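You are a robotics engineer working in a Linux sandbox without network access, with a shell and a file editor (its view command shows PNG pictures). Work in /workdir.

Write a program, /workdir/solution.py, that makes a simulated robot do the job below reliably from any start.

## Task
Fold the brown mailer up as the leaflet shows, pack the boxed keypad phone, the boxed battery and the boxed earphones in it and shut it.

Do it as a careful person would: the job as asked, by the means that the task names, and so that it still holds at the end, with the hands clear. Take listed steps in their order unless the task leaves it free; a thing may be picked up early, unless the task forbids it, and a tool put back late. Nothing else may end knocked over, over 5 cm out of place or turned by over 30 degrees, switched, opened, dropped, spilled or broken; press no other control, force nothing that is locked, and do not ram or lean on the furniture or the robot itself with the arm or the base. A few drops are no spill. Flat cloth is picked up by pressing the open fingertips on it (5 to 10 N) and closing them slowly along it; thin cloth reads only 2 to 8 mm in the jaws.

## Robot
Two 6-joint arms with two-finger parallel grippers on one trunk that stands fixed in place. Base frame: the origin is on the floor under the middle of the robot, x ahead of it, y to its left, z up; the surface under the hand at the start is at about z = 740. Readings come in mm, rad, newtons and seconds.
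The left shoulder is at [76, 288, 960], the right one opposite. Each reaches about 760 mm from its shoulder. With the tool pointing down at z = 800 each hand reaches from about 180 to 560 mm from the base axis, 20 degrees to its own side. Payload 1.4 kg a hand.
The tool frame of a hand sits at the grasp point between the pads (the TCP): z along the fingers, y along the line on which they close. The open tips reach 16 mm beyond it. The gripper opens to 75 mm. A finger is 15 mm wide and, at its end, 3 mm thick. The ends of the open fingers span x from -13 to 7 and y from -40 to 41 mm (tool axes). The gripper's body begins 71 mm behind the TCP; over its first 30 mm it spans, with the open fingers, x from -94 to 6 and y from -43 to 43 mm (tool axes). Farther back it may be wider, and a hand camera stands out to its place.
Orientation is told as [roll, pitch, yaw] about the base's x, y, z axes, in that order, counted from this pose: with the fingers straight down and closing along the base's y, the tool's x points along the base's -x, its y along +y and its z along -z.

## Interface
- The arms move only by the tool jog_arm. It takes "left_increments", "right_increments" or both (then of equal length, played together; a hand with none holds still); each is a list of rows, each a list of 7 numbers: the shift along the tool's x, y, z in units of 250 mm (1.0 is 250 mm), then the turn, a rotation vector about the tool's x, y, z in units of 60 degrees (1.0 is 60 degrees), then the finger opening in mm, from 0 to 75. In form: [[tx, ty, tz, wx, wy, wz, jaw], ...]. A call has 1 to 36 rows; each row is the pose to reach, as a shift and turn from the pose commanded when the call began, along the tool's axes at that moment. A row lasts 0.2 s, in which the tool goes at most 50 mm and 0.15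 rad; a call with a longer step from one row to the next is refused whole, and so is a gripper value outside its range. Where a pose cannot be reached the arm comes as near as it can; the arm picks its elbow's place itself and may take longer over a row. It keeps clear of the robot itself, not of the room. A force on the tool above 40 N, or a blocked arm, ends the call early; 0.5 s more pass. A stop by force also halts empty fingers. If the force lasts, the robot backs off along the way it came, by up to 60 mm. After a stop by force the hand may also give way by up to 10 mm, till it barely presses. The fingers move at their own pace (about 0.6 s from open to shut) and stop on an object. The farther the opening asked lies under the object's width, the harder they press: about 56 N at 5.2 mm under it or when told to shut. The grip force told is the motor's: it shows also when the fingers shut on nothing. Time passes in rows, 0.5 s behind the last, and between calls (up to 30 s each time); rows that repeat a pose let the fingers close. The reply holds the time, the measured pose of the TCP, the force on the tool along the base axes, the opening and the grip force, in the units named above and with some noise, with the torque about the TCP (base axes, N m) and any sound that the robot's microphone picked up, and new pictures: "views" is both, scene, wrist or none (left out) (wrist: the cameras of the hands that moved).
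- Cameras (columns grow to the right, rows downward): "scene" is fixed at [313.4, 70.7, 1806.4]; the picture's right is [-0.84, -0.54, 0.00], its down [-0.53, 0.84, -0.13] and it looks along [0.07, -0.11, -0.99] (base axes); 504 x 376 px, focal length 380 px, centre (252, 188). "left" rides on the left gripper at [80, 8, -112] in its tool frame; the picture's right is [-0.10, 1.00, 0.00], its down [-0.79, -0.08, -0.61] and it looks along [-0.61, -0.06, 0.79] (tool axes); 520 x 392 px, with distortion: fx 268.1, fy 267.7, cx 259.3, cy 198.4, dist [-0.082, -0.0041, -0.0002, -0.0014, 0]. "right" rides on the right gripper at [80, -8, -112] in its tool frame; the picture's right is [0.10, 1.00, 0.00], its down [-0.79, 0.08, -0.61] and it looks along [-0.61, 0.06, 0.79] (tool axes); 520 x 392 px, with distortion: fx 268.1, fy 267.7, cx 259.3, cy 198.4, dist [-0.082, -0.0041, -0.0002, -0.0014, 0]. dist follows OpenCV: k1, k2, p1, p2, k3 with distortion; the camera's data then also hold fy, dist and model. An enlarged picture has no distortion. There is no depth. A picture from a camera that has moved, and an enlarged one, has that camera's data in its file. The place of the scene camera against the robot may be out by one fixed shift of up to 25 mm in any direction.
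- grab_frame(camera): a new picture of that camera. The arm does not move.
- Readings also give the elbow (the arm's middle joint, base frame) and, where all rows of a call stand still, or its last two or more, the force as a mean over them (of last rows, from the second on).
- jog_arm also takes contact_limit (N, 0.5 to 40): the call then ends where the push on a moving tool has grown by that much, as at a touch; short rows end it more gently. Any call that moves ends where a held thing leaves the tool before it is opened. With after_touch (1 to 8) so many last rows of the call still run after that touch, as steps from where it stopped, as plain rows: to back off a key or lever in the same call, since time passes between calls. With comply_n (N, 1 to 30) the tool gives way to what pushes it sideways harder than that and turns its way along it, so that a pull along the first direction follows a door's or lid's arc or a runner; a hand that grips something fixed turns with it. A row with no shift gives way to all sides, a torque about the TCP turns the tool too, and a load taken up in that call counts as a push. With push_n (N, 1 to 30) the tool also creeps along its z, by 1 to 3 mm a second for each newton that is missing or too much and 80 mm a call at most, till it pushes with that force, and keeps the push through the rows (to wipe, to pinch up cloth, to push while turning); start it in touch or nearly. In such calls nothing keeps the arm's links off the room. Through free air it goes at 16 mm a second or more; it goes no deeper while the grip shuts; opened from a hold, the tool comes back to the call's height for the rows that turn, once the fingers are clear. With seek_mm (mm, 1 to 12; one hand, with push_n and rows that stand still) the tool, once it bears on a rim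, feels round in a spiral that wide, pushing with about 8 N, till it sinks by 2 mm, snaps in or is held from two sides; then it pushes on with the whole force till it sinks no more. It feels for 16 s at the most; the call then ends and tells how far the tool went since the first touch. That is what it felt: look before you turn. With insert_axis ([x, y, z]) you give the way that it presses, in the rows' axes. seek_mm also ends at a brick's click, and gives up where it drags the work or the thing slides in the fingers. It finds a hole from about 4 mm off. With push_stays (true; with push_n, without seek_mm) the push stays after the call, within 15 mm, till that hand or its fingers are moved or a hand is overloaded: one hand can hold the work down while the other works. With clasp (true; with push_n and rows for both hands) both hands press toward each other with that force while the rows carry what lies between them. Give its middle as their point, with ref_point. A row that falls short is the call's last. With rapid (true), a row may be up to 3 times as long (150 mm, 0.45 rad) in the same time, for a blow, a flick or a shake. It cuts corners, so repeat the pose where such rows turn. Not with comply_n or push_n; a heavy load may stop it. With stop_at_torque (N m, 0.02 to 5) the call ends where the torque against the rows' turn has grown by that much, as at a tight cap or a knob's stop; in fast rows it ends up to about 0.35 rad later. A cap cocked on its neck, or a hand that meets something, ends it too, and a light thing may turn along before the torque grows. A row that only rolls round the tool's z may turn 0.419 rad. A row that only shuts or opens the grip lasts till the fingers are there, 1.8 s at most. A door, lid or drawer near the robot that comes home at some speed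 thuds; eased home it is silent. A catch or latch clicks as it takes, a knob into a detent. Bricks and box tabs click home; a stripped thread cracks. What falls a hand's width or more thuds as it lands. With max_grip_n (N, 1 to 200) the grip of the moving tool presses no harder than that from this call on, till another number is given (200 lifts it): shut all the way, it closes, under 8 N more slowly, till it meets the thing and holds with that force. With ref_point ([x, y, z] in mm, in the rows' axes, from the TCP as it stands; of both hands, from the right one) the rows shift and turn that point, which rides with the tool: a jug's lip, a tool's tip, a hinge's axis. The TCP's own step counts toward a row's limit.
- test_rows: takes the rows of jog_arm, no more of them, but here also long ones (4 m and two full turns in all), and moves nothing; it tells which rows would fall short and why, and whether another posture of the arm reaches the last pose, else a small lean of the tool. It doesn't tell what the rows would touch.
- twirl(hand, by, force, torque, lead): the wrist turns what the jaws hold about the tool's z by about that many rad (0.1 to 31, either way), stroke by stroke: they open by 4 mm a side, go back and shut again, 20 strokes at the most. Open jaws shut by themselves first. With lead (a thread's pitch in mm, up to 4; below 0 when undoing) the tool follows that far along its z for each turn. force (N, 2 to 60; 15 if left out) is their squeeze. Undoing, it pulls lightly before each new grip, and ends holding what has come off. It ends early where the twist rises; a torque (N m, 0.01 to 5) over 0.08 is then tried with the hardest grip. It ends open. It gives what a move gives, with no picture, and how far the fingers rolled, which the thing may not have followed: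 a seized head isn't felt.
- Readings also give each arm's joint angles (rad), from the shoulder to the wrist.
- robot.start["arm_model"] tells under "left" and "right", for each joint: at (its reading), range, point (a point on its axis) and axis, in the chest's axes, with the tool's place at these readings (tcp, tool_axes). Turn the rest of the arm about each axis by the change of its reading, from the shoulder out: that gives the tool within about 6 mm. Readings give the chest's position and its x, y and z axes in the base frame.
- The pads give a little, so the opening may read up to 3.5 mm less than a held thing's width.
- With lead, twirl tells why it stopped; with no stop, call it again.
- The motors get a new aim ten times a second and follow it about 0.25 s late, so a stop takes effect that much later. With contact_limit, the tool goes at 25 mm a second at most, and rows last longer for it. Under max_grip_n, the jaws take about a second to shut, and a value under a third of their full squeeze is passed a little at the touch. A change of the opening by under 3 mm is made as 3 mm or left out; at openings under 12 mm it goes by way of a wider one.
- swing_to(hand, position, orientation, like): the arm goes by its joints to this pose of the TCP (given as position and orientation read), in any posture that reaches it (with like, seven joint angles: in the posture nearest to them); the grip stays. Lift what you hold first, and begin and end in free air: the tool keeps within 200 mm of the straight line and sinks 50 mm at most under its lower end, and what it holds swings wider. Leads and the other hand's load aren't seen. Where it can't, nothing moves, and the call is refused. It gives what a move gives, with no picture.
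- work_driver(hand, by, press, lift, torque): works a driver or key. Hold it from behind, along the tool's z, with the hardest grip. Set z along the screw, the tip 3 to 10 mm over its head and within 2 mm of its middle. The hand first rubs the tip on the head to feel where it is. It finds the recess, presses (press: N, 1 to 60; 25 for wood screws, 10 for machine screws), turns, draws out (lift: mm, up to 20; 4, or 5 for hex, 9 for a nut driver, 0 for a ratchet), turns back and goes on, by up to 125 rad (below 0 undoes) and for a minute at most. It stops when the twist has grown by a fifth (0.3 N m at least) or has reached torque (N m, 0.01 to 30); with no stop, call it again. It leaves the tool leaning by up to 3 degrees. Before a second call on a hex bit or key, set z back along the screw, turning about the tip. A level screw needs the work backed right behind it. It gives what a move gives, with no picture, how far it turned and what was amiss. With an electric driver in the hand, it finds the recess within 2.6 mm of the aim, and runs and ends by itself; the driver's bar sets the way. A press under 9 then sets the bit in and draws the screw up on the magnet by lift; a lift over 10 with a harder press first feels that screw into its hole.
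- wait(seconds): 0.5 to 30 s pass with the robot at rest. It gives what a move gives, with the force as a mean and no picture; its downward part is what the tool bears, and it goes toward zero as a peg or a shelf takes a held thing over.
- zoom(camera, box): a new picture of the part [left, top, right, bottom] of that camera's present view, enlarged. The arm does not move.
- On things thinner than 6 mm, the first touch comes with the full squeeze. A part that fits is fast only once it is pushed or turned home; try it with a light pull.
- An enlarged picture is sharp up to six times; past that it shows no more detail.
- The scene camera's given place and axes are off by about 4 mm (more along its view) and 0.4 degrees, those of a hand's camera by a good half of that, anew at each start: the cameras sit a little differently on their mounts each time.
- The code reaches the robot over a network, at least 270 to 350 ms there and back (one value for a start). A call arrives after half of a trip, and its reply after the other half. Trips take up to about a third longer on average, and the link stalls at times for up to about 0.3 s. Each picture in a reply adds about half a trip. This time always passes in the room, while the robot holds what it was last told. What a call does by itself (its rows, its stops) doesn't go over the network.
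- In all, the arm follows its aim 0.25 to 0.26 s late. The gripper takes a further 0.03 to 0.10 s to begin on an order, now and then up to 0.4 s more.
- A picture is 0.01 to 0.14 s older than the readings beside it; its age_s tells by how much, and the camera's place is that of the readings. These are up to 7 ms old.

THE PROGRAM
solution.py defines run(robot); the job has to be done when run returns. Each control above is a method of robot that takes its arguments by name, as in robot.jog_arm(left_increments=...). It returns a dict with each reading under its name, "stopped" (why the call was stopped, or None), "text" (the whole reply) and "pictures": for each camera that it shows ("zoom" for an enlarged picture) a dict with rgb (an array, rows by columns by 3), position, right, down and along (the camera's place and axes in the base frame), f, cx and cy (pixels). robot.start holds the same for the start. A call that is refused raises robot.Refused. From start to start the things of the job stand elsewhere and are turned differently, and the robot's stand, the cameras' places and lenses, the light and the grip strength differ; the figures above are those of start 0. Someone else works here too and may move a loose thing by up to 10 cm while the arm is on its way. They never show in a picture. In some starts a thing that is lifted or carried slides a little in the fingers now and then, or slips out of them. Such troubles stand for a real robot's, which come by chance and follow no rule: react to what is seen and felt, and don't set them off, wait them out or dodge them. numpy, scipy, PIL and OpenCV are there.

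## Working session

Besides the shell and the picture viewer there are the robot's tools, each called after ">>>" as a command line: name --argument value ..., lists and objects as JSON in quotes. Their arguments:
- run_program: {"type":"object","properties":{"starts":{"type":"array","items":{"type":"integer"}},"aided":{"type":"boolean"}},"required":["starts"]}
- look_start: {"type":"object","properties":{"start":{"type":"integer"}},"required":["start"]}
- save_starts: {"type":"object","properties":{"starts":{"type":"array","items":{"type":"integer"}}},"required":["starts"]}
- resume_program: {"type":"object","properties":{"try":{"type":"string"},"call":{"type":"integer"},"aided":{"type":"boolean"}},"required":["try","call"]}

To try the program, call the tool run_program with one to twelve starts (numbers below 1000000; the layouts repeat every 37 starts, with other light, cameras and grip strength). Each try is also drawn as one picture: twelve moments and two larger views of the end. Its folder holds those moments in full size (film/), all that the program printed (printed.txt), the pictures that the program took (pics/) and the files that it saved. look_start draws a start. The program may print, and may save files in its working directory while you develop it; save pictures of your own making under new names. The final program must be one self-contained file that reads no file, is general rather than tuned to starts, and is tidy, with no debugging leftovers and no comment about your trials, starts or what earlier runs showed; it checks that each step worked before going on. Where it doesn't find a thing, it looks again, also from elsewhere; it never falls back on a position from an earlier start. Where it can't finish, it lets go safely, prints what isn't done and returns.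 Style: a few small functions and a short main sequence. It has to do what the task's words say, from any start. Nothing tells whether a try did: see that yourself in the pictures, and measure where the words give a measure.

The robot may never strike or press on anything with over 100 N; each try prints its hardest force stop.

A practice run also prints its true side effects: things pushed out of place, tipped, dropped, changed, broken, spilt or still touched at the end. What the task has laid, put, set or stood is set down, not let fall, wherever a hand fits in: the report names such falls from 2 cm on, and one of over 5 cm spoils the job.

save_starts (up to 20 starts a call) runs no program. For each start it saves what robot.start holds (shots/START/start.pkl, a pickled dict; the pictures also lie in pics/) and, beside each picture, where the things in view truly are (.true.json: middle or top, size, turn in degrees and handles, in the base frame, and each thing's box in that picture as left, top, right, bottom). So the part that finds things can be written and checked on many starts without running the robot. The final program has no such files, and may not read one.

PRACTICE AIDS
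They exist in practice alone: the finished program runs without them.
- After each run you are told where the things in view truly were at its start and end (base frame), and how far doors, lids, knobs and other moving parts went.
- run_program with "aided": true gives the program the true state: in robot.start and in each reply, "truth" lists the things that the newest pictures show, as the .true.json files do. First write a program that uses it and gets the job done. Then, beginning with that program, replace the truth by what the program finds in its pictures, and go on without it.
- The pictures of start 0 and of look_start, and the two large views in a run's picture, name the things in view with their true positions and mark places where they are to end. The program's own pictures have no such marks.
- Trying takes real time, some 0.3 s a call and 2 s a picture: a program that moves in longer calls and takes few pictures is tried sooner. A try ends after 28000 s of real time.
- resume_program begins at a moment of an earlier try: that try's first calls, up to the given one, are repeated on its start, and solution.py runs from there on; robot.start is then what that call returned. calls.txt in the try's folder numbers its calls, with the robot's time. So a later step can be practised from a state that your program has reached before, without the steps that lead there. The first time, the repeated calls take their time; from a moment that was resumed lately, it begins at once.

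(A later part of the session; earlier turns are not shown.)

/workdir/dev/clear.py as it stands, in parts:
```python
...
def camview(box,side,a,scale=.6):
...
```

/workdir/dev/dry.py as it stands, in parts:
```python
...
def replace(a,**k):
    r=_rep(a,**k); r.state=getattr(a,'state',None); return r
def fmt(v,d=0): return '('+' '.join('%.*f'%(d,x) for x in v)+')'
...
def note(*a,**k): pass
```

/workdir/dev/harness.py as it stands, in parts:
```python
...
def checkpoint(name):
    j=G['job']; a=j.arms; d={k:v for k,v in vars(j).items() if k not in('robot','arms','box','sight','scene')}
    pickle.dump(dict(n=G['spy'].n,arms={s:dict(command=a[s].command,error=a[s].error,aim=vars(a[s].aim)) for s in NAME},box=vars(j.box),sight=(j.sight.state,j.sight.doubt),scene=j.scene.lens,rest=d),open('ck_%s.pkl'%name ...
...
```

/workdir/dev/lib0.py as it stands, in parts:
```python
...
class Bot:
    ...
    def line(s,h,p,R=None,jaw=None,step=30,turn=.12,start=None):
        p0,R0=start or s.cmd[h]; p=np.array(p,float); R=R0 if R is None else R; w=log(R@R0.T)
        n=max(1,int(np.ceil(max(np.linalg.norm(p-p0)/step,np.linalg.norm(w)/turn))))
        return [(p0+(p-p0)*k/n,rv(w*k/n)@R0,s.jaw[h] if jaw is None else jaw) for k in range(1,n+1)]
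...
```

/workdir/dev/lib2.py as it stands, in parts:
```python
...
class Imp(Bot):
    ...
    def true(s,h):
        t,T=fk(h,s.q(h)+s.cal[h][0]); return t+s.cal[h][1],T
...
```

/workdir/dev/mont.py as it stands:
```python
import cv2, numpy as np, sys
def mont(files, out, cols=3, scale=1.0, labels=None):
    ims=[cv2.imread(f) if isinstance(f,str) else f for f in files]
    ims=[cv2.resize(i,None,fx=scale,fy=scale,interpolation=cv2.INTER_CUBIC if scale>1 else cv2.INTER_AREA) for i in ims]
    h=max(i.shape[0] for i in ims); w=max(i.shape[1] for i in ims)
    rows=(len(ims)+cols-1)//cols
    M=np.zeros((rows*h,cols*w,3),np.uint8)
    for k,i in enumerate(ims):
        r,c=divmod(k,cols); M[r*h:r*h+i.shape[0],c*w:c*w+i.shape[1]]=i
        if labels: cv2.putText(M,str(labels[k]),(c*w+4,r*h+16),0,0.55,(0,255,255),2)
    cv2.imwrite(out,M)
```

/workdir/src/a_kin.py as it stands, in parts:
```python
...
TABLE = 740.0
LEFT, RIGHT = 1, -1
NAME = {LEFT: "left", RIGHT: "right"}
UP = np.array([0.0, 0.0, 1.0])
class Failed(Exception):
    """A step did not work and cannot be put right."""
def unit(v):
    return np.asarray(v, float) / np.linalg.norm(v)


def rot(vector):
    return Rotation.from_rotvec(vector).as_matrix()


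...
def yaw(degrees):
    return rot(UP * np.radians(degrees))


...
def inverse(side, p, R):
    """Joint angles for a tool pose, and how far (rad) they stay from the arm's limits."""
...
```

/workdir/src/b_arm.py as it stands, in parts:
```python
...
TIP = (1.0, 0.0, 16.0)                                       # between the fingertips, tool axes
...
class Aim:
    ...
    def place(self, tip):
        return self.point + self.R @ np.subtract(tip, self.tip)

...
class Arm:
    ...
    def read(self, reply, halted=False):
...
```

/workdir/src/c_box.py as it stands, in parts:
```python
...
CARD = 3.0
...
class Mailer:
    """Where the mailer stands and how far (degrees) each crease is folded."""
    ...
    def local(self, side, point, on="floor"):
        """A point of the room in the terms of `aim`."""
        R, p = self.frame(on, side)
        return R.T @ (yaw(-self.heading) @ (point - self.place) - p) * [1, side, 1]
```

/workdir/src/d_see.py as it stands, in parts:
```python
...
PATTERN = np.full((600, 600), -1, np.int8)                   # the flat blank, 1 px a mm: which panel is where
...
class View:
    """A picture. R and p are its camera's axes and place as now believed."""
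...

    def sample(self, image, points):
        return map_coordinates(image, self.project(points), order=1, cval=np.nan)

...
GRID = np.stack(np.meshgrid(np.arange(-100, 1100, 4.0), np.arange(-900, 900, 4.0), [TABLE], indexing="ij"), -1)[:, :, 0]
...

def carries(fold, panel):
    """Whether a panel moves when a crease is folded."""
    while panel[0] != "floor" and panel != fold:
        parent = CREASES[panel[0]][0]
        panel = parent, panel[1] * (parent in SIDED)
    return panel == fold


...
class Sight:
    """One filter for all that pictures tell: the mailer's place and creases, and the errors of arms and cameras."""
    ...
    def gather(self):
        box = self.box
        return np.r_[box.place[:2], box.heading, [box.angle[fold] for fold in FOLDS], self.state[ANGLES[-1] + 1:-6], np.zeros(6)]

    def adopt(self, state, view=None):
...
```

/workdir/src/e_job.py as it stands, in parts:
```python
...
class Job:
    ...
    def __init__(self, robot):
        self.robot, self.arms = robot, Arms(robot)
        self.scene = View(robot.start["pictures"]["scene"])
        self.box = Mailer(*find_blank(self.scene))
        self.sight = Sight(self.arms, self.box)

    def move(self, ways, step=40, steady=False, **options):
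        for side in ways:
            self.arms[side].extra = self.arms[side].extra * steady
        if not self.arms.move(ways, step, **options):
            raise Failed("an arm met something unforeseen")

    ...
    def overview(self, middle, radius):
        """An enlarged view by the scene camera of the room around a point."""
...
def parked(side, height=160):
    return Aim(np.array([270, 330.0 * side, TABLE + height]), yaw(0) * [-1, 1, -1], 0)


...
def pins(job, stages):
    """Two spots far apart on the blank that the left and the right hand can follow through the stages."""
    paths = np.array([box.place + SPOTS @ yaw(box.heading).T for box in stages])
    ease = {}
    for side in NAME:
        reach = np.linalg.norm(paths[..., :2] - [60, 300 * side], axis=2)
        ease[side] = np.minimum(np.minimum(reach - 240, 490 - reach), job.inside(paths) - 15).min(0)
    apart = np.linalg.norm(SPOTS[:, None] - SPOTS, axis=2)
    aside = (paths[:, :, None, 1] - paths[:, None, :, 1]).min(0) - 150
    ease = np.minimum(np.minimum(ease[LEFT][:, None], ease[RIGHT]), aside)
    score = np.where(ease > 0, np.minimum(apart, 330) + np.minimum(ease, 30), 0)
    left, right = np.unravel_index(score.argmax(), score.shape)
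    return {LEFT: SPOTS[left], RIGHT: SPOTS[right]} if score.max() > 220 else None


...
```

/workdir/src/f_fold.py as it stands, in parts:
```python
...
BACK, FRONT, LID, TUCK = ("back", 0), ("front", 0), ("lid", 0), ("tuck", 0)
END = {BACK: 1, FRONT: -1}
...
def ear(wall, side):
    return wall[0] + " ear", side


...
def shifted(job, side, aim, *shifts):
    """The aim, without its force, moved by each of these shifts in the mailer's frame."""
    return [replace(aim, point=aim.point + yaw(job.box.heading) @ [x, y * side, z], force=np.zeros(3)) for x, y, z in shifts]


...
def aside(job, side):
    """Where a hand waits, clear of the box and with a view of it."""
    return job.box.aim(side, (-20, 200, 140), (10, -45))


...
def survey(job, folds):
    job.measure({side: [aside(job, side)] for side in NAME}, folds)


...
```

View /workdir/dev/c.png

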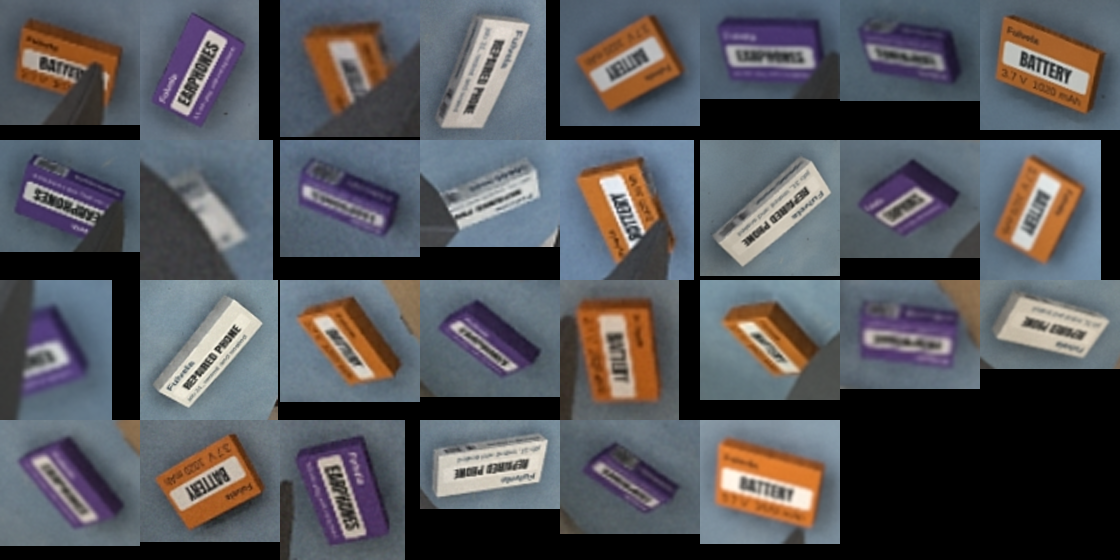

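```bash
cd /workdir && python - <<'E'
s=open('src/d_see.py').read()
s=s.replace('''    def sample(self, image, points):''','''    def ground(self, pixels, height):
        """Where the lines of sight through these pixels (column, row) come down to a height over the table."""
        lens = self.lens
        inner = np.array([[lens["f"], 0, lens["cx"] - 0.5], [0, lens.get("fy", lens["f"]), lens["cy"] - 0.5], [0, 0, 1]])
        flat = cv2.undistortPoints(np.float32(pixels), inner, np.float32(lens.get("dist", np.zeros(5))))[:, 0]
        rays = np.c_[flat, np.ones(len(flat))] @ self.R.T
        return np.float32(self.p[:2] + rays[:, :2] * (TABLE + height - self.p[2]) / np.minimum(rays[:, 2:], -0.05))

    def tints(self):
        """How much warmer, greener and lighter than the table top each pixel is."""
        red, green, blue = np.moveaxis(np.log(self.rgb), -1, 0)
        tints = [red - blue, green - (red + blue) / 2, (red + green + blue) / 3]
        seen = np.array([self.sample(tint, GRID[70:230:2, 100:350:2]).ravel() for tint in tints]).T
        seen = seen[seen[:, 2] > np.nanpercentile(seen[:, 2], 90) - 0.9]
        table = np.median(seen[seen[:, 0] < np.percentile(seen[:, 0], 5) + 0.13], 0)
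        return [tint - value for tint, value in zip(tints, table)]

    def sample(self, image, points):''')
s=s.replace('''def carries(fold, panel):''','''class Table:
    """The table top: a rectangle of known size, laid over what views show in its colour."""
    HALF = np.array([350, 500])

    def __init__(self, views):
        signs = []
        for view in views:
            warm, _, light = (view.sample(tint, GRID[::2, ::2]) for tint in view.tints())
            signs.append(np.where(np.isnan(warm), 0, np.where((abs(warm) < 0.11) & (abs(light) < 0.5), 1, -0.2)))
        signs, best = np.float32(np.max(signs, 0)), (-np.inf,)
        around = np.stack(np.meshgrid(*[np.arange(-78, 79) * 8.0] * 2, [0], indexing="ij"), -1)[:, :, 0]
        for heading in range(-90, 90, 2):
            kernel = (abs(around @ yaw(heading))[..., :2] < self.HALF).all(2)
            score = cv2.filter2D(signs, -1, np.float32(kernel), borderType=cv2.BORDER_CONSTANT)
            i, j = np.unravel_index(score.argmax(), score.shape)
            best = max(best, (score[i, j], heading, 2 * i, 2 * j))
        self.heading, self.middle = best[1], GRID[best[2:]]

    def inside(self, points):
        """How far points lie from the nearest edge; below zero beyond it."""
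        return (self.HALF - abs((points - self.middle) @ yaw(self.heading))[..., :2]).min(-1)


@dataclass
class Good:
    """A boxed good, the test of its colour, and where it was last seen."""
    name: str
    size: tuple
    coloured: callable
    place: np.ndarray = None
    heading: float = 0.0

    def spot(self, view, height=0, slack=12):
        """Look for the good in a view, lying at a height over the table. True if a patch has its colour and size."""
        mask = cv2.morphologyEx(np.uint8(self.coloured(*view.tints())), cv2.MORPH_CLOSE, np.ones((3, 3)))
        found = []
        for contour in cv2.findContours(mask, cv2.RETR_EXTERNAL, cv2.CHAIN_APPROX_SIMPLE)[0]:
            if cv2.contourArea(contour) < 60:
                continue
            foot, top = (cv2.convexHull(view.ground(cv2.convexHull(contour), height + up)) for up in (0, self.size[2]))
            area, shared = cv2.intersectConvexConvex(foot, top)
            if area > 500:
                (x, y), sides, heading = cv2.minAreaRect(shared)
                misfit = abs(np.sort(sides)[::-1] - self.size[:2]).max() + 40 * (1 - area / np.prod(sides))
                found.append((misfit, x, y, heading + 90 * (sides[0] < sides[1])))
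        misfit, x, y, heading = min(found, default=(np.inf, 0, 0, 0))
        self.misfit = misfit
        if misfit < slack:
            self.place, self.heading = np.array([x, y, TABLE + height]), heading
        return misfit < slack


def goods():
    return [Good("phone", (124, 54, 19), lambda warm, green, light: (warm > 0.12) & (warm < 0.55) & (light + 2 * warm > 0.45) & (light > -0.1)),
            Good("battery", (68, 44, 16), lambda warm, green, light: warm > 1.15),
            Good("earphones", (72, 46, 17), lambda warm, green, light: (green < -0.17) & (warm < 0.4))]


def carries(fold, panel):''')
open('src/d_see.py','w').write(s)
E
cat > dev/v7.py <<'E'
from dry import *
import pickle,json,time
ims=[]; E={}
for k in list(range(38))+[63,100,1000,54321,777777]:
    s=pickle.load(open(f'shots/{k}/start.pkl','rb')); line=[]
    for cam in ('scene','left','right'):
        v=View(s['pictures'][cam]); T={t['name'].split()[-1]:t for t in json.load(open(f'shots/{k}/pics/000_{cam}.true.json'))['things']}
        for g in goods():
            if g.spot(v,slack=25):
                t=T.get(g.name); d=g.place[:2]-t['centre'][:2] if t else np.array([999,999]); a=(g.heading-t['yaw']+90)%180-90 if t else 0
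                E.setdefault((cam=='scene',g.name),[]).append((g.misfit,np.hypot(*d),a))
                if np.hypot(*d)>35 or abs(a)>10: line.append('%s/%s m%.0f d%s a%.0f'%(cam[0],g.name[0],g.misfit,fmt(d),a))
        if cam=='scene' and k<37 and len(sys.argv)>1:
            t0=time.time(); tb=Table([v]); im=np.uint8(np.nan_to_num(np.stack([v.sample(v.rgb[...,c],GRID) for c in (2,1,0)],-1)).clip(0,255)); ins=tb.inside(GRID); im[abs(ins)<4]=(0,255,0); ims.append(cv2.resize(im[::-1,::-1],None,fx=.45,fy=.45,interpolation=3)); line.append('T%s %d'%(fmt(tb.middle[:2]),tb.heading))
    if line: print(k,*line,end=' | ')
print()
for k,e in E.items(): e=np.array(e); g=e[e[:,1]<35]; print(k,len(g),'misfit',np.percentile(g[:,0],[10,50,75,90,100]),'ang',np.percentile(abs(g[:,2]),[50,90]))
if ims: mont(ims,'dev/c.png',7,1,list(range(37)))
E
time python dev/v7.py 1
```

```text
0 s/b m21 d(208 1036) a-9 T(596 -44) -2 | 1 T(556 68) 2 | 2 s/b m16 d(79 1054) a59 T(548 76) -4 | 3 T(548 52) -2 | 4 T(516 52) 2 | 5 T(548 20) 0 | 6 T(516 44) 0 l/e m5 d(42 -11) a6 | 7 T(620 52) 4 | 8 T(700 12) 0 l/e m14 d(-39 40) a1 | 9 T(588 4) -2 l/e m3 d(44 -10) a2 r/p m14 d(10 -51) a-4 r/e m3 d(-33 -23) a-2 | 10 T(596 20) 0 | 11 T(588 52) 0 l/b m14 d(-3 -36) a5 | 12 T(564 92) -6 | 13 s/p m22 d(254 -905) a-84 T(572 20) 4 l/b m15 d(97 -91) a5 | 14 T(636 -12) -2 l/b m15 d(43 15) a5 | 15 T(548 -12) 0 | 16 T(556 12) -2 l/p m3 d(30 -21) a-4 l/e m4 d(-8 -37) a-6 | 17 s/b m23 d(386 966) a-2 T(548 -52) 0 | 18 T(644 -4) 0 l/e m8 d(10 -63) a-3 | 19 T(732 4) 2 r/p m21 d(-20 -89) a-6 r/b m9 d(-22 -37) a-4 | 20 T(556 60) -2 | 21 T(588 60) -2 l/b m4 d(17 -36) a-2 | 22 T(580 -52) 0 | 23 T(524 -380) -44 r/e m7 d(49 -10) a-2 | 24 T(540 68) 0 | 25 T(572 -388) -46 l/p m12 d(29 -22) a2 | 26 T(652 -4) 2 l/b m20 d(-18 36) a4 |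 27 T(540 -396) -44 | 28 T(556 60) 0 | 29 s/e m2 d(19 -42) a-0 T(548 20) 0 l/p m23 d(222 -929) a90 l/b m14 d(-30 20) a3 | 30 T(668 -28) 2 l/e m24 d(48 -93) a-2 r/p m20 d(906 -1298) a33 | 31 T(652 28) 2 r/e m9 d(35 1) a-0 | 32 T(596 52) 0 | 33 T(596 68) 2 | 34 T(556 52) 0 | 35 T(548 4) 0 | 36 T(604 52) 2 | 37 l/b m17 d(-20 39) a-2 | 63 s/b m19 d(242 890) a50 l/b m18 d(-16 35) a3 | 100 l/b m16 d(-20 29) a3 | 1000 s/p m25 d(-217 -192) a22 | 
(True, 'phone') 25 misfit [ 3.04  3.8   5.7   6.49 15.4 ] ang [0.39 0.99]
(True, 'battery') 4 misfit [ 7.32  9.52 10.99 11.17 11.3 ] ang [1.09 1.36]
(False, 'earphones') 41 misfit [ 1.7   3.69  6.79 11.17 20.46] ang [1.52 4.24]
(False, 'battery') 33 misfit [ 3.55  6.53  8.69 10.04 18.34] ang [1.91 4.15]
(False, 'phone') 34 misfit [ 2.07  5.36  8.55 14.58 24.86] ang [1.54 4.9 ]
(True, 'earphones') 16 misfit [2.92 3.51 5.35 5.9  6.92] ang [1.   1.63]
real	0m17.363s
user	0m17.009s
sys	0m0.465s
```

View /workdir/dev/c.png

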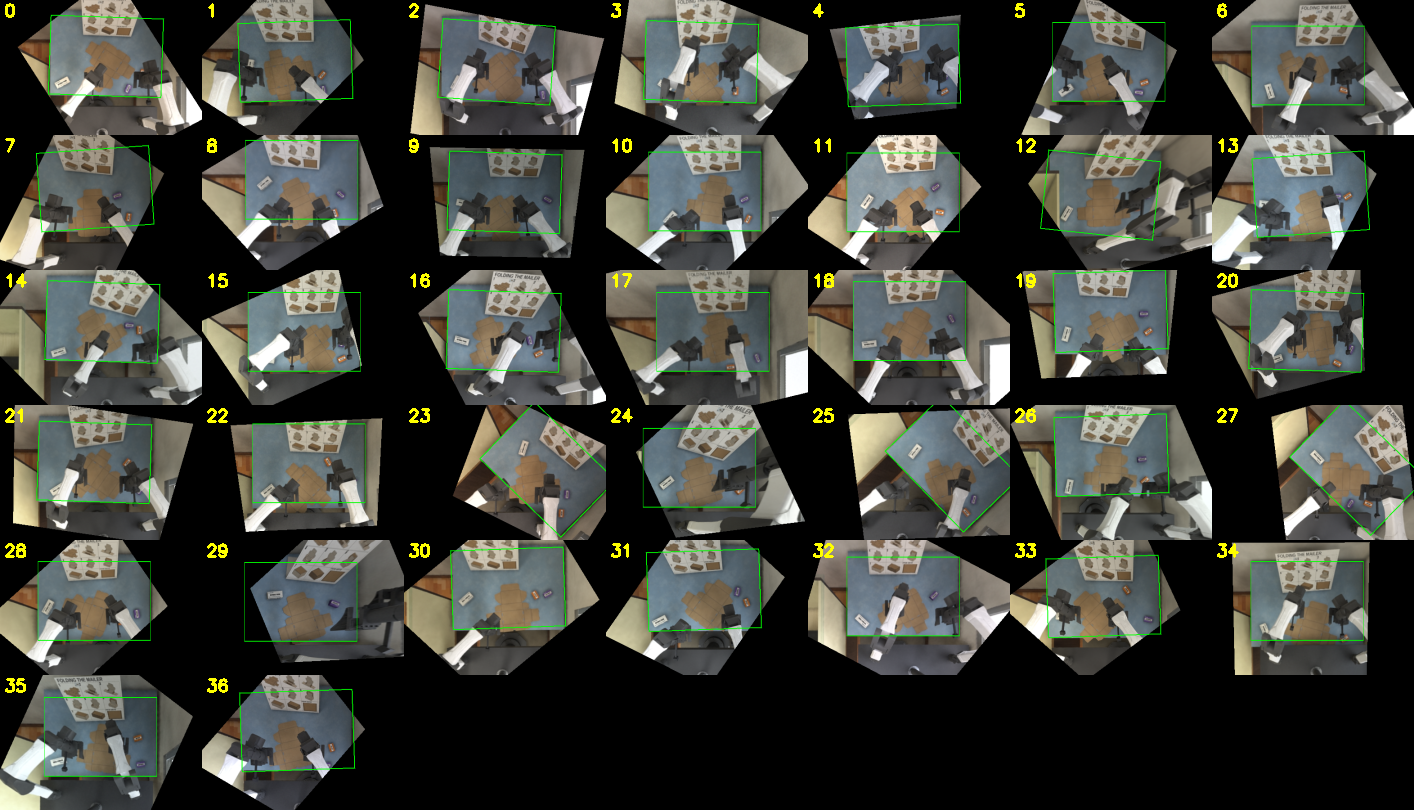

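```bash
cd /workdir && cat > dev/v8.py <<'E'
from dry import *
import pickle,json
ims=[]; B=[];C=[];P=[]
for k in list(range(38))+[63,100,1000,54321,777777]:
    s=pickle.load(open(f'shots/{k}/start.pkl','rb'))
    for cam in ('scene','left','right'):
        v=View(s['pictures'][cam]); T={t['name'].split()[-1]:t for t in json.load(open(f'shots/{k}/pics/000_{cam}.true.json'))['things']}; w,g,l=v.tints()
        if 'battery' in T and 'box' in T['battery']:
            a,b,c,d=T['battery']['box']; x=w[max(b,0):d,max(a,0):c]
            if x.size>100: B.append((cam=='scene',np.percentile(x,90)))
        m=(w>.45)&(w<1.0)
        n,lab,st,_=cv2.connectedComponentsWithStats(np.uint8(m)); i=1+st[1:,4].argmax()
        if cam!='scene' and st[i,4]>15000: C.append(np.percentile(w[cv2.erode(np.uint8(lab==i),np.ones((5,5)))>0],[50,95]))
        if cam=='scene' and k in(0,2,7,12,13,24,30,34):
            f=lambda t,lo,hi:cv2.applyColorMap(np.uint8(np.clip((np.nan_to_num(v.sample(t,GRID),nan=hi)[::-1,::-1]-lo)/(hi-lo),0,1)*255),cv2.COLORMAP_TURBO)[:,30:-30]
            ims+=[f(w,-.2,.6),f(l,-1,.6)]
B=np.array(B); print(np.sort(B[B[:,0]==1,1]),np.percentile(B[B[:,0]==0,1],[5,20,50,90])); print(np.percentile(C,[0,50,100],axis=0))
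mont(ims,'dev/c.png',4,.75)
E
python dev/v8.py
```

```text
[0.91 1.13 1.14 1.15 1.15 1.22 1.22 1.25 1.28 1.29 1.31 1.31 1.34 1.35 1.35 1.35 1.35 1.39 1.41 1.41 1.43 1.44 1.45 1.46 1.46 1.49 1.5  1.5  1.5  1.51 1.54 1.6  1.65 1.73] [0.71 1.42 1.58 1.67]
[[0.5  0.71]
 [0.7  0.73]
 [0.75 0.8 ]]
```

View /workdir/dev/c.png

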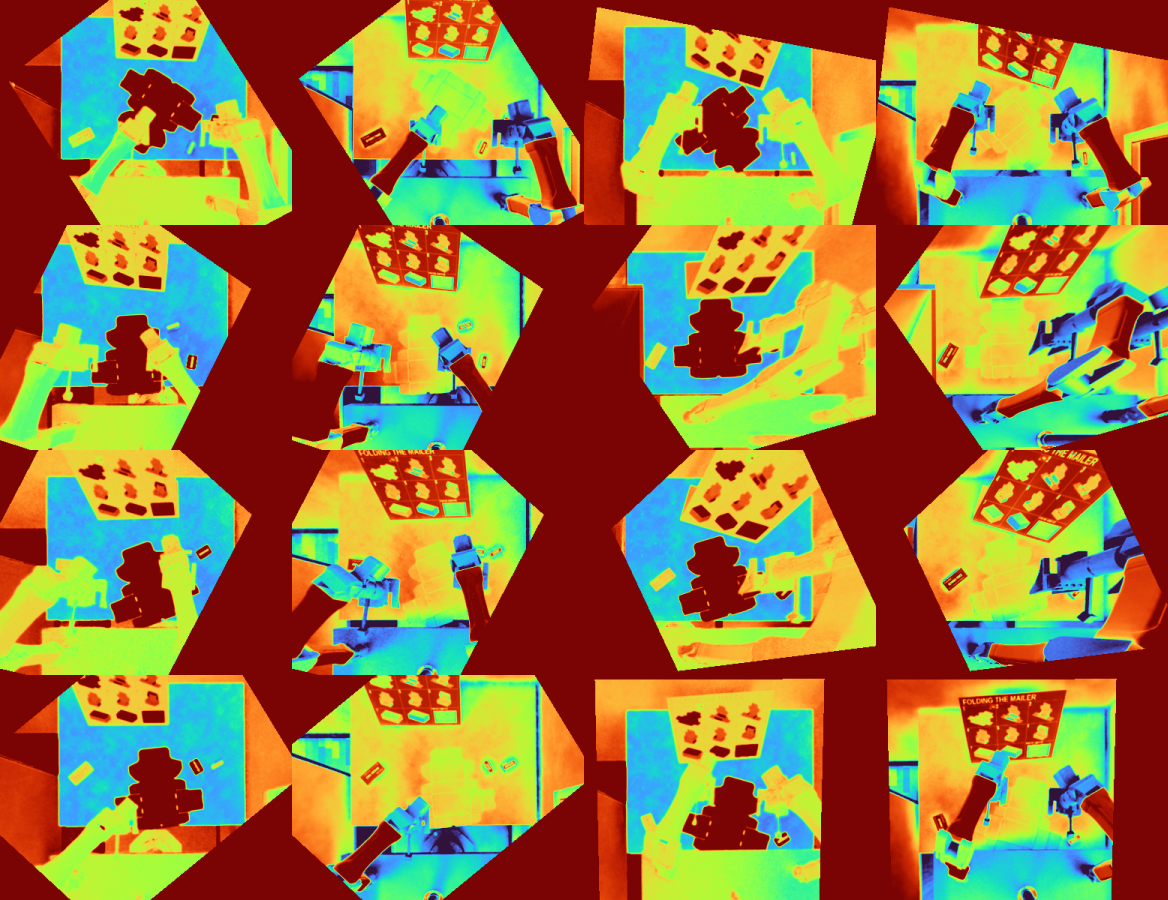

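```bash
cd /workdir && python - <<'E'
s=open('src/d_see.py').read()
s=s.replace("HALF = np.array([350, 500])","HALF = np.array([375, 500])")
s=s.replace("""            warm, _, light = (view.sample(tint, GRID[::2, ::2]) for tint in view.tints())
            signs.append(np.where(np.isnan(warm), 0, np.where((abs(warm) < 0.11) & (abs(light) < 0.5), 1, -0.2)))""","""            warm = view.sample(view.tints()[0], GRID[::2, ::2])
            signs.append(np.where(np.isnan(warm), 0, np.where(warm < 0.15, 1, -0.1)))""")
s=s.replace("for heading in range(-90, 90, 2):","for heading in range(-90, 90):")
s=s.replace("warm > 1.15","warm > 0.92")
s=s.replace("def spot(self, view, height=0, slack=12):","def spot(self, view, table, height=0, slack=14):")
s=s.replace("                found.append((misfit, x, y, heading + 90 * (sides[0] < sides[1])))","                if table.inside(np.array([x, y, 0])) > -10:\n                    found.append((misfit, x, y, heading + 90 * (sides[0] < sides[1])))")
open('src/d_see.py','w').write(s)
s=open('dev/v7.py').read()
s=s.replace("        for g in goods():","        if cam=='scene': tb=Table([v])\n        for g in goods():").replace("g.spot(v,slack=25)","g.spot(v,tb,slack=25)").replace("t0=time.time(); tb=Table([v]); ","").replace("np.hypot(*d)>35 or","np.hypot(*d)>(35 if cam=='scene' else 70) or")
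open('dev/v7.py','w').write(s)
E
time python dev/v7.py 1
```

```text
0 T(620 -44) -1 r/b m23 d(-2 23) a-17 | 1 T(572 68) -1 | 2 T(564 68) -2 | 3 T(556 44) 0 | 4 T(532 52) 0 | 5 T(564 20) -1 | 6 T(532 44) 0 | 7 T(620 68) 1 | 8 T(676 12) 0 | 9 T(580 4) 1 | 10 T(620 12) -1 | 11 T(612 60) 1 | 12 T(572 52) -1 | 13 T(572 28) 1 l/b m20 d(98 -90) a3 | 14 T(660 -12) -1 | 15 T(572 -12) 0 | 16 T(580 12) -1 | 17 T(564 -44) -1 | 18 T(676 4) -1 | 19 T(724 -4) 0 r/p m21 d(-20 -89) a-6 | 20 T(572 60) -2 | 21 T(612 52) -1 | 22 T(556 -44) 1 | 23 T(540 -396) -44 | 24 T(564 60) -1 | 25 T(596 -412) -45 | 26 T(668 4) 1 | 27 T(548 -412) -45 | 28 T(580 68) -1 | 29 s/e m2 d(19 -42) a-0 T(572 20) 0 | 30 T(668 -28) 1 l/e m24 d(48 -93) a-2 | 31 T(668 28) 1 l/b m6 d(15 -70) a-5 | 32 T(620 52) -1 | 33 T(604 68) 1 | 34 T(532 52) 1 | 35 T(572 4) 0 | 36 T(620 68) 1 | 1000 s/p m25 d(-217 -192) a22 | 
(True, 'phone') 25 misfit [ 3.04  3.8   5.7   6.49 15.4 ] ang [0.39 0.99]
(False, 'earphones') 41 misfit [ 1.7   3.69  6.79 11.17 20.46] ang [1.52 4.24]
(False, 'battery') 36 misfit [ 2.31  4.73  6.92 10.38 23.35] ang [1.89 4.37]
(False, 'phone') 34 misfit [ 2.07  5.36  8.55 14.58 24.86] ang [1.54 4.9 ]
(True, 'earphones') 16 misfit [2.92 3.51 5.35 5.9  6.92] ang [1.   1.63]
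(True, 'battery') 7 misfit [3.93 5.86 7.34 8.4  8.46] ang [1.17 1.65]
real	0m35.227s
user	0m34.740s
sys	0m0.457s
```

```bash
cd /workdir && python - <<'E'
s=open('src/d_see.py').read()
s=s.replace("cv2.MORPH_CLOSE, np.ones((3, 3)))","cv2.MORPH_CLOSE, np.ones((5, 5)))")
s=s.replace("""            if cv2.contourArea(contour) < 60:
                continue
            foot, top = (cv2.convexHull(view.ground(cv2.convexHull(contour), height + up)) for up in (0, self.size[2]))""","""            hull = cv2.convexHull(contour)
            if cv2.contourArea(hull) < 100:
                continue
            foot, top = (cv2.convexHull(view.ground(hull, height + up)) for up in (0, self.size[2]))""")
s=s.replace('''        return (self.HALF - abs((points - self.middle) @ yaw(self.heading))[..., :2]).min(-1)
''','''        return self.margins(points).min(-1)

    def margins(self, points):
        """How far points lie from the long edges and from the ends."""
        return self.HALF - abs((points - self.middle) @ yaw(self.heading))[..., :2]
''')
open('src/d_see.py','w').write(s)
s=open('src/e_job.py').read()
s=s.replace("        self.sight = Sight(self.arms, self.box)\n","        self.sight = Sight(self.arms, self.box)\n        self.table, self.goods = Table([self.scene]), goods()\n")
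s=s.replace("job.inside(paths)","job.table.inside(paths)")
open('src/e_job.py','w').write(s)
E
cat > src/h_goods.py <<'E'


# ---------------------------------------------------------------- the goods

PAD = (0, 0, 9)                                              # the part of the pads that holds a good
BERTHS = {                                  # place in the box, heading for the left hand, tilt, the leans that fit in
    "phone": ((2, 0, CARD), -90, 7, (25, 15, 35)),
    "battery": ((0, 33, CARD + 19), 0, 0, (30, 38, 24)),
    "earphones": ((0, -33, CARD + 19), 0, 0, (30, 38, 24))}


def grasp(place, heading, lean, up=0, jaw=0, down=0):
    """The aim that holds a good across its width, leaning along its length."""
    return Mailer(*place[:2], heading).aim(LEFT, (0, 0, place[2] - TABLE + 11 + up), (lean, 0), 0, jaw, (0, 0, -down), PAD)


def ease(job, side, aim):
    """How far an arm stays, at an aim, from its limits, the trunk and what stands beside the table."""
    parts, radii = np.array([aim.place(part) for part in ((80, 0, -121), (-75, 0, -72), (-44, 0, -166))]), np.array([25, 45, 80])
    trunk = np.hypot(np.maximum(parts[:, 0] - 163, 0), np.maximum(parts[:, 2] - 875, 0))
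    room = np.minimum(trunk, job.table.margins(parts)[:, 1] + 25) - radii
    return min(*room, 150 * inverse(side, aim.place((0, 0, 0)), aim.R)[1])


def way_to_take(job, place, heading, leans):
    """Hand, heading and lean for taking a good that lies so, or None."""
    side = min(NAME, key=lambda side: abs(place[1] - 300 * side))
    ways = [(side, turn, lean) for lean in leans for turn in heading % 180 - np.array([0, 180])]
    scores = [min(30, *(ease(job, side, grasp(place, turn, lean, up)) for up in (0, 75))) for _, turn, lean in ways]
    return ways[np.argmax(scores)] if max(scores) > 10 else None


def seen_in(job, good, views, height=0):
    for view in views:
        job.sight.adopt(job.sight.gather(), view)
        if good.spot(view, job.table, height):
            return True
    return False


SEARCH = [((270, 330, 160), (0, 0), 0), ((400, 230, 230), (5, 10), 20), ((480, 300, 230), (25, -5), 0), ((290, 240, 230), (-15, 5), 40)]


def seek(job, good):
    """Look for a good on the table, from more and more places."""
    for posture in SEARCH:
        views = job.views({side: [Mailer(0, 0, 0).aim(side, *posture, jaw=75)] for side in NAME})
        halves = (job.overview(np.array([480, 270.0 * side, TABLE]), 330) for side in sorted(NAME, reverse=good.size[0] > 100))
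        if seen_in(job, good, halves) or seen_in(job, good, views):
            return True
    return False


def draw_near(job, good):
    """Press a fingertip on a good that no hand can take, and slide it to where one can."""
    side = min(NAME, key=lambda side: abs(good.place[1] - 300 * side))
    way = unit([450, 300 * side, TABLE] - good.place)
    reach = good.place - [60, 300 * side, TABLE]

    def finger(shift, up, press=0):
        lean = np.interp(np.linalg.norm(reach + shift * way), [200, 450, 640], [-25, 10, 45])
        aim = grasp(good.place + shift * way, np.degrees(np.arctan2(reach[1], reach[0])), lean, good.size[2] - 10 + up)
        return replace(aim, tip=TIP, force=press * (0.45 * way * (shift > 0) - UP))
    job.move({side: [parked(side), finger(0, 60), finger(0, 10)]})
    job.move({side: [finger(0, 0, 1), finger(0, 0, 5), finger(5, 0, 5), finger(100, 0, 5), finger(100, 3), finger(100, 60)]}, 12)
    job.move({side: [parked(side)]})
    good.place = good.place + 100 * way


def take(job, good, side, heading, lean):
    """Look at a good from just above it, and lift it. Gives the heading at which it is held, or None."""
    meant, jaw = good.place, min(good.size[1] + 24, 75)
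    job.move({side: [replace(parked(side), jaw=jaw)]})
    found = seen_in(job, good, job.views({side: [grasp(meant, heading / 2, lean, 110, jaw), grasp(meant, heading, lean, 75, jaw)]}))
    turn = (good.heading - heading + 90) % 180 - 90; note('hover %s %s %.0f m%.0f' % (good.name, fmt(good.place), good.heading, good.misfit))
    if found and np.linalg.norm(good.place - meant) < 25 and abs(turn) < 15:
        heading += turn
        job.move({side: [grasp(good.place, heading, lean, up, jaw) for up in (40, 15, 0, 0)] + [grasp(good.place, heading, lean)] * 4}, 20); note('grip', side)
        if abs(job.arms[side].width - good.size[1] + 2) < 5:
            if job.arms.move({side: [grasp(good.place, heading, lean, 32)]}, 20, carrying=True):
                return heading
    if not found:
        good.place = None
    job.move({side: shifted(job, side, replace(job.arms[side].aim, jaw=75), (0, 0, 0), (0, 0, 0), (0, 0, 70)) + [parked(side)]})


def set_down(job, good, side, way, final):
    """Carry a good along the way and let go of it once it rests at the final aim. False if it was lost."""
    held = (job.arms.move({side: way + shifted(job, side, final, (0, 0, 25))}, 35, carrying=True) and
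            job.arms.move({side: shifted(job, side, final, (0, 0, 4)) + [final] * 2}, 8, carrying=True) and job.arms[side].width > 20); note('down', side)
    opened = replace(job.arms[side].aim, jaw=good.size[1] + 9 if held else 0, force=np.zeros(3))
    job.move({side: [opened] * 4 + shifted(job, side, opened, (0, 0, 90))}, 20)
    return held


def busy_map(job, stages):
    """For each cell of GRID, its distance from where the blank will pass and the hands will work."""
    free = np.ones(GRID.shape[:2], np.uint8)
    for box in stages:
        x, y, _ = np.moveaxis(np.clip((GRID - box.place) @ yaw(box.heading) + 300.5, 0, 599).astype(int), -1, 0)
        free[PATTERN[y, x] >= 0] = 0
    x, y, _ = np.moveaxis((GRID - stages[-1].place) @ yaw(stages[-1].heading), -1, 0)
    free[(x > -160) & (y < 330) & ((y > -280) & (x < 140) | (y > -150) & (x < 290))] = 0
    return 4 * cv2.distanceTransform(free, cv2.DIST_L2, 5)


def clearance(busy, good, place, heading):
    corners = np.array([(x, y, 0) for x in (-0.5, 0, 0.5) for y in (-0.5, 0.5)]) * good.size @ yaw(heading).T + place
    return map_coordinates(busy, ((corners - GRID[0, 0])[:, :2] / 4).T, order=1).min()


def shelve(job, good, busy):
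    """Move a good to the nearest free place from which a hand can pack it."""
    way = way_to_take(job, good.place, good.heading, (15, 25, 0, 35, -15, 42, -28))
    if way is None:
        return draw_near(job, good)
    side, heading, lean = way
    others = [other.place for other in job.goods if other is not good and other.place is not None] + [job.box.place]
    places = [np.array([x, y * side, TABLE]) for x in range(300, 601, 20) for y in range(230, 461, 15)]
    options = [(min(clearance(busy, good, place, turn), 25) * 20 - np.linalg.norm(place - good.place) / 2 - abs(turn) / 4, n, turn)
               for n, place in enumerate(places) for turn in (0, -45 * side, -90 * side)
               if job.table.inside(place) > 25 + good.size[0] / 2 and np.linalg.norm(others - place, axis=1).min() > 60 + good.size[0] / 2]
    for _, n, turn in sorted(options, reverse=True):
        if ease(job, side, grasp(places[n], turn, lean, 32)) > 15 and way_to_take(job, places[n], turn, BERTHS[good.name][3]):
            heading = take(job, good, side, heading, lean)
            if heading is not None:
                over = [grasp((good.place + places[n]) / 2, (heading + turn) / 2, lean, 32), grasp(places[n], turn, lean, 32)]
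                held = set_down(job, good, side, over, grasp(places[n], turn, lean, down=1))
                good.place, good.heading = places[n] if held else None, turn
                job.move({side: [parked(side)]})
            return
    raise Failed("there is no room for the %s" % good.name)


def clear_goods(job, stages):
    """Move the goods out of the way of the blank, which is to pass through the stages."""
    busy = busy_map(job, stages)
    for good in job.goods:
        seek(job, good)
    for good in job.goods * 4:
        if (good.place is not None or seek(job, good)) and clearance(busy, good, good.place, good.heading) < 8:
            shelve(job, good, busy)


def lay_in(job, good, side, heading, lean):
    """Take a good and lay it in its berth."""
    (x, y, z), turn, tilt, _ = BERTHS[good.name]
    box = job.box

    def over(y, z, down=0):
        aim = grasp(box.place + yaw(box.heading) @ [x, y, z], box.heading + turn * side, lean, down=down)
        return replace(aim, R=rot(yaw(box.heading) @ np.radians([0, -tilt, 0])) @ aim.R)
    heading = take(job, good, side, heading, lean)
    if heading is not None:
        beside = over(250 * side, 90)
        turning = grasp((good.place + beside.point) / 2 * [1, 1, 0] + TABLE * UP, (heading + box.heading + turn * side) / 2, lean, 70)
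        set_down(job, good, side, [turning, beside, over(y, 90)], over(y, z + 0.4 * tilt, 1))
        job.move({side: [over(y, 105), over(200 * side, 105)]})


def packed(job, good):
    """Whether a good is seen to lie inside the box."""
    box, height = job.box, BERTHS[good.name][0][2]
    for side in NAME:
        views = job.views({side: [box.aim(side, (-25, 75, 150), (12, -12), -20, 75)], -side: [aside(job, -side)]})[:1]
        job.move({side: [aside(job, side)]})
        if seen_in(job, good, views, height) and (abs(box.local(LEFT, good.place)[:2]) < [38, 62]).all():
            return True
    return False


def pack(job, good):
    for _ in range(6):
        if good.place is None and not seek(job, good):
            break
        way = way_to_take(job, good.place, good.heading, BERTHS[good.name][3])
        if way is None:
            shelve(job, good, busy_map(job, [job.box]))
            continue
        survey(job, {})
        lay_in(job, good, *way)
        if packed(job, good):
            return
        good.place = None
    raise Failed("the %s is not in the box" % good.name)
E
cat > dev/x18.py <<'E'
def main(job):
    if not hasattr(job,'table'): job.table=Table([job.scene]); job.goods=goods()
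    for good in job.goods: pack(job,good); note('packed '+fmt(job.box.local(LEFT,good.place))+' %.0f'%good.heading)
    checkpoint('packed'); job.overview(job.box.place,200)
def PRE(job):
    job.box.angle.update({BACK:88,FRONT:89,LID:1,**{ear(w,s):89 for w in END for s in NAME},**{(n,s):a for n,a in (('outer',90),('rim',81),('inner',98)) for s in NAME}}); job.arms.state=dict(job.box.angle); job.move({s:[aside(job,s)] for s in NAME})
    fake_goods(job,int(o.get('k',30)))
RESUME=('051_start30','side-1')
E
python - <<'E'
s=open('/workdir/dry').read()
s=s.replace("    def inside(s,P): return P[...,0]-float(o.get('edge',200))\n","    def views(s,ways): s.move(ways); CAMS.extend(camview(s.box,k,w[-1]) for k,w in list(ways.items())[:1] if 'cam' in o); return [None]\n")
s=s.replace("job=DryJob()\n","""job=DryJob()
def fake_goods(job,k):
    import pickle,json
    job.table=Table([View(pickle.load(open(f'/workdir/shots/{k}/start.pkl','rb'))['pictures']['scene'])]); job.goods=goods()
    T={t['name'].split()[-1]:t for t in json.load(open(f'/workdir/shots/{k}/pics/000_scene.true.json'))['things']}
    for g in job.goods: g.place=np.r_[T[g.name]['centre'][:2],TABLE]; g.heading=T[g.name]['yaw']; g.misfit=0
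    def seen(job,g,v,h=0):
        job.arms[1].width=job.arms[-1].width=g.size[1]-2
        if h: g.place=job.box.place.copy()
        return True
    _d.seen_in=seen
    return T
""")
open('/workdir/dry','w').write(s)
E
python dev/v7.py | tail -7; ./dry x18 at=430,-10,0 cam=1
```

```text
0 r/b m23 d(-2 23) a-17 | 2 s/p m20 d(79 -503) a61 | 8 l/p m22 d(-305 -427) a-11 | 13 l/b m20 d(98 -90) a3 | 15 s/p m23 d(-17 -305) a1 | 19 r/p m21 d(-20 -89) a-6 | 29 s/e m2 d(19 -42) a-0 | 30 l/e m24 d(48 -93) a-2 | 31 l/b m6 d(15 -70) a-5 | 1000 s/p m25 d(-217 -192) a22 | 
(True, 'phone') 24 misfit [ 3.14  4.01  5.75  6.57 15.4 ] ang [0.42 0.86]
(False, 'earphones') 42 misfit [ 1.7   3.82  6.65 10.94 20.46] ang [1.52 4.27]
(False, 'battery') 36 misfit [ 2.31  4.73  6.92 10.38 23.35] ang [1.92 4.37]
(False, 'phone') 33 misfit [ 2.09  5.34  8.43 14.22 23.74] ang [1.49 5.04]
(True, 'earphones') 18 misfit [2.93 3.79 5.21 5.77 6.92] ang [1.   1.61]
(True, 'battery') 9 misfit [ 4.12  5.86  8.36  9.05 11.4 ] ang [1.17 1.82]
set_down:89 l.arm-tuc=5@3
set_down:90 l.arm-tuc=4@1
set_down:92 l.arm-tuc=4@0
rows 261 aims 88
```

```bash
cd /workdir && ./mk x18 && cp dev/a.png dev/c.png
```

```text
(no output)
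```

>>> resume_program --try "051_start30" --call 402 --aided true

```text
start 30: the program crashed; ended at 957 s after 68 calls; force stops 1, the hardest at 40 N; side effects: none; picture: runs/053_start30/film.png
truly, at the start (base frame, mm): brown mailer middle [409.0, -78.0, 741.0], turned -84.0 degrees; boxed keypad phone middle [569.0, 327.0, 749.0], turned 131.0 degrees; brown mailer inside top [413.0, -78.0, 743.0], turned -84.0 degrees; boxed battery middle [599.0, -274.0, 748.0], turned 30.0 degrees; boxed earphones middle [608.0, -383.0, 748.0], turned -61.0 degrees; brown mailer left front ear middle [308.0, 34.0, 741.0], turned to -0.0 degrees (shut 90.0, open 0.0); brown mailer left outer wall middle [396.0, 51.0, 741.0], turned to -0.0 degrees (shut 90.0, open 0.0); brown mailer left wall top middle [393.0, 86.0, 741.0], turned to 0.0 degrees (shut 90.0, open 0.0); brown mailer left inner wall middle [390.0, 120.0, 741.0], turned to 0.0 degrees (shut 90.0, open 0.0); brown mailer front wall middle [319.0, -87.0, 741.0], turned to 0.0 degrees (shut 90.0, open 0.0); brown mailer left back ear middle [486.0, 51.0, 741.0], turned to 0.0 degrees (shut 90.0, open 0.0); brown mailer back wall middle [499.0, -70.0, 741.0], turned to -0.0 degrees (shut 90.0, open 0.0); brown mailer right front ear middle [332.0, -208.0, 741.0], turned to -0.0 degrees (shut 90.0, open 0.0); brown mailer right outer wall middle [421.0, -208.0, 741.0], turned to -0.0 degrees (shut 90.0, open 0.0); brown mailer left lid wing middle [577.0, 49.0, 741.0], turned to 0.0 degrees (shut 90.0, open 0.0); brown mailer right inner wall middle [428.0, -277.0, 741.0], turned to 0.0 degrees (shut 90.0, open 0.0)
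truly, at the end (base frame, mm): brown mailer middle [443.0, -14.0, 741.0], turned -90.0 degrees; boxed keypad phone middle [443.0, -7.0, 752.0], turned 90.0 degrees; brown mailer inside top [447.0, -14.0, 743.0], turned -90.0 degrees; boxed battery middle [442.0, 19.0, 770.0], turned 0.0 degrees; boxed earphones middle [438.0, -48.0, 770.0], turned 0.0 degrees; brown mailer right lid wing middle [504.0, -124.0, 863.0], turned to 1.2 degrees (shut 90.0, open 0.0); brown mailer left lid wing middle [506.0, 96.0, 863.0], turned to 1.2 degrees (shut 90.0, open 0.0); brown mailer right wall top middle [442.0, -109.0, 805.0], turned to 80.9 degrees (shut 90.0, open 0.0); brown mailer left wall top middle [444.0, 82.0, 805.0], turned to 80.5 degrees (shut 90.0, open 0.0); brown mailer right outer wall middle [442.0, -112.0, 773.0], turned to 89.6 degrees (shut 90.0, open 0.0); brown mailer left outer wall middle [444.0, 85.0, 773.0], turned to 89.6 degrees (shut 90.0, open 0.0); brown mailer right inner wall middle [443.0, -105.0, 775.0], turned to 98.3 degrees (shut 90.0, open 0.0); brown mailer left front ear middle [410.0, 82.0, 772.0], turned to 89.5 degrees (shut 90.0, open 0.0); brown mailer left inner wall middle [444.0, 78.0, 775.0], turned to 98.8 degrees (shut 90.0, open 0.0); brown mailer lid middle [505.0, -14.0, 862.0], turned to -1.4 degrees (shut 90.0, open 0.0); brown mailer tuck flap middle [509.0, -14.0, 947.0], turned to 0.0 degrees (shut 90.0, open 0.0)
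truly, parts that move: brown mailer left front ear turns from 90 (shut) to 0 (open) degrees: -0 at the start, -0 to 89.5 on the way, 89.5 at the end; brown mailer left outer wall turns from 90 (shut) to 0 (open) degrees: -0 at the start, -0 to 89.6 on the way, 89.6 at the end; brown mailer left wall top turns from 90 (shut) to 0 (open) degrees: 0 at the start, 0 to 80.5 on the way, 80.5 at the end; brown mailer left inner wall turns from 90 (shut) to 0 (open) degrees: 0 at the start, 0 to 98.9 on the way, 98.8 at the end; brown mailer front wall turns from 90 (shut) to 0 (open) degrees: 0 at the start, 0 to 89.5 on the way, 89.1 at the end; brown mailer left back ear turns from 90 (shut) to 0 (open) degrees: 0 at the start, 0 to 89.5 on the way, 89.5 at the end; brown mailer back wall turns from 90 (shut) to 0 (open) degrees: -0 at the start, -0 to 89.1 on the way, 89.1 at the end; brown mailer right front ear turns from 90 (shut) to 0 (open) degrees: -0 at the start, -0 to 89.5 on the way, 89.5 at the end
405  see 452 (429.9 -9.1) -0.5 /(445 -14) -1 
407 hover phone (559 325 740) 132 m9 M(445 -14) h-1 t0 wR=1.2 rR=80.8 oR=89.6 feR=89.5 iR=98.5 beR=89.5 lid=1.1 wL=1.2 fro=89.5 bac=89.1
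408 grip l(127 337 13) F(0.2 -0.2 -0.9) w53  
  STOP 410 stopped in row 17 (left hand): the force on the tool passed its limit at 40 N (the readings are from
410 down l(3 -1 49) F(0.0 0.0 0.0) w53  rL=80.4 iL=98.9 oL=89.6
  ! 413 heard thud
419  see 426 (429.5 -9.3) -0.5 /(445 -14) -1 
421 hover phone (431 192 740) 88 m7  
422 grip l(-2 203 12) F(0.3 -0.5 -1.1) w53  
  STOP 424 stopped in row 5 (left hand): the held thing left the tool; the commanded pose is now the measured o
424 down l(-0 209 94) F(0.0 0.0 0.0)  
433  see 428 (430.0 -9.1) -0.5 /(445 -14) -1 
435 hover phone (430 223 740) 90 m8  
436 grip l(-1 233 13) F(-0.0 -0.3 -0.9) w53  
439 down l(1 1 20) F(0.6 -0.5 -2.9) w53  lid=-1.8
443 packed (6 -1 3) 89 M(443 -14) h0 t0 feL=89.5
447  see 432 (427.5 -8.9) -0.0 /(443 -14) 0 
449 hover battery (590 -272 740) 30 m3  beL=89.5
450 grip r(160 263 11) F(-0.7 0.1 0.3) w43  
453 down r(0 -33 40) F(1.3 -0.5 -3.5) w43  
457 packed (4 27 22) 180  
460  see 443 (427.4 -9.0) 0.0 /(443 -14) 0 
462 hover earphones (600 -376 740) 120 m2  
463 grip r(174 369 13) F(0.0 -0.0 -0.1) w43  
466 down r(-0 33 37) F(1.0 -0.3 -3.2) w43  
470 packed (1 -40 22) 179  
Traceback (most recent call last):
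  File "solution.py", line 1406, in run
    try: main(job)
         ~~~~^^^^^
  File "solution.py", line 1398, in main
    checkpoint('packed'); job.overview(job.box.place,200)
    ~~~~~~~~~~^^^^^^^^^^
  File "solution.py", line 1383, in checkpoint
    pickle.dump(dict(n=G['spy'].n,arms={s:dict(command=a[s].command,error=a[s].error,aim=vars(a[s].aim)) for s in NAME},box=vars(j.box),sight=(j.sight.state,j.sight.doubt),scene=j.scene.lens,rest=d),open('ck_%s.pkl'%name,'wb')); print('== checkpoint',name,G['spy'].n,'t=%.0f'%G['spy'].last.get('time',0))
    ~~~~~~~~~~~^^^^^^^^^^^^^^^^^^^^^^^^^^^^^^^^^^^^^^^^^^^^^^^^^^^^^^^^^^^^^^^^^^^^^^^^^^^^^^^^^^^^^^^^^^^^^^^^^^^^^^^^^^^^^^^^^^^^^^^^^^^^^^^^^^^^^^^^^^^^^^^^^^^^^^^^^^^^^^^^^^^^^^^^^^^^^^^^^^^^^^^^^^^^^^^^^^^^^^^^^^^^^^^^^^^^
_pickle.PicklingError: Can't pickle <class '<run_path>.Table'>: import of module '<run_path>' failed
```

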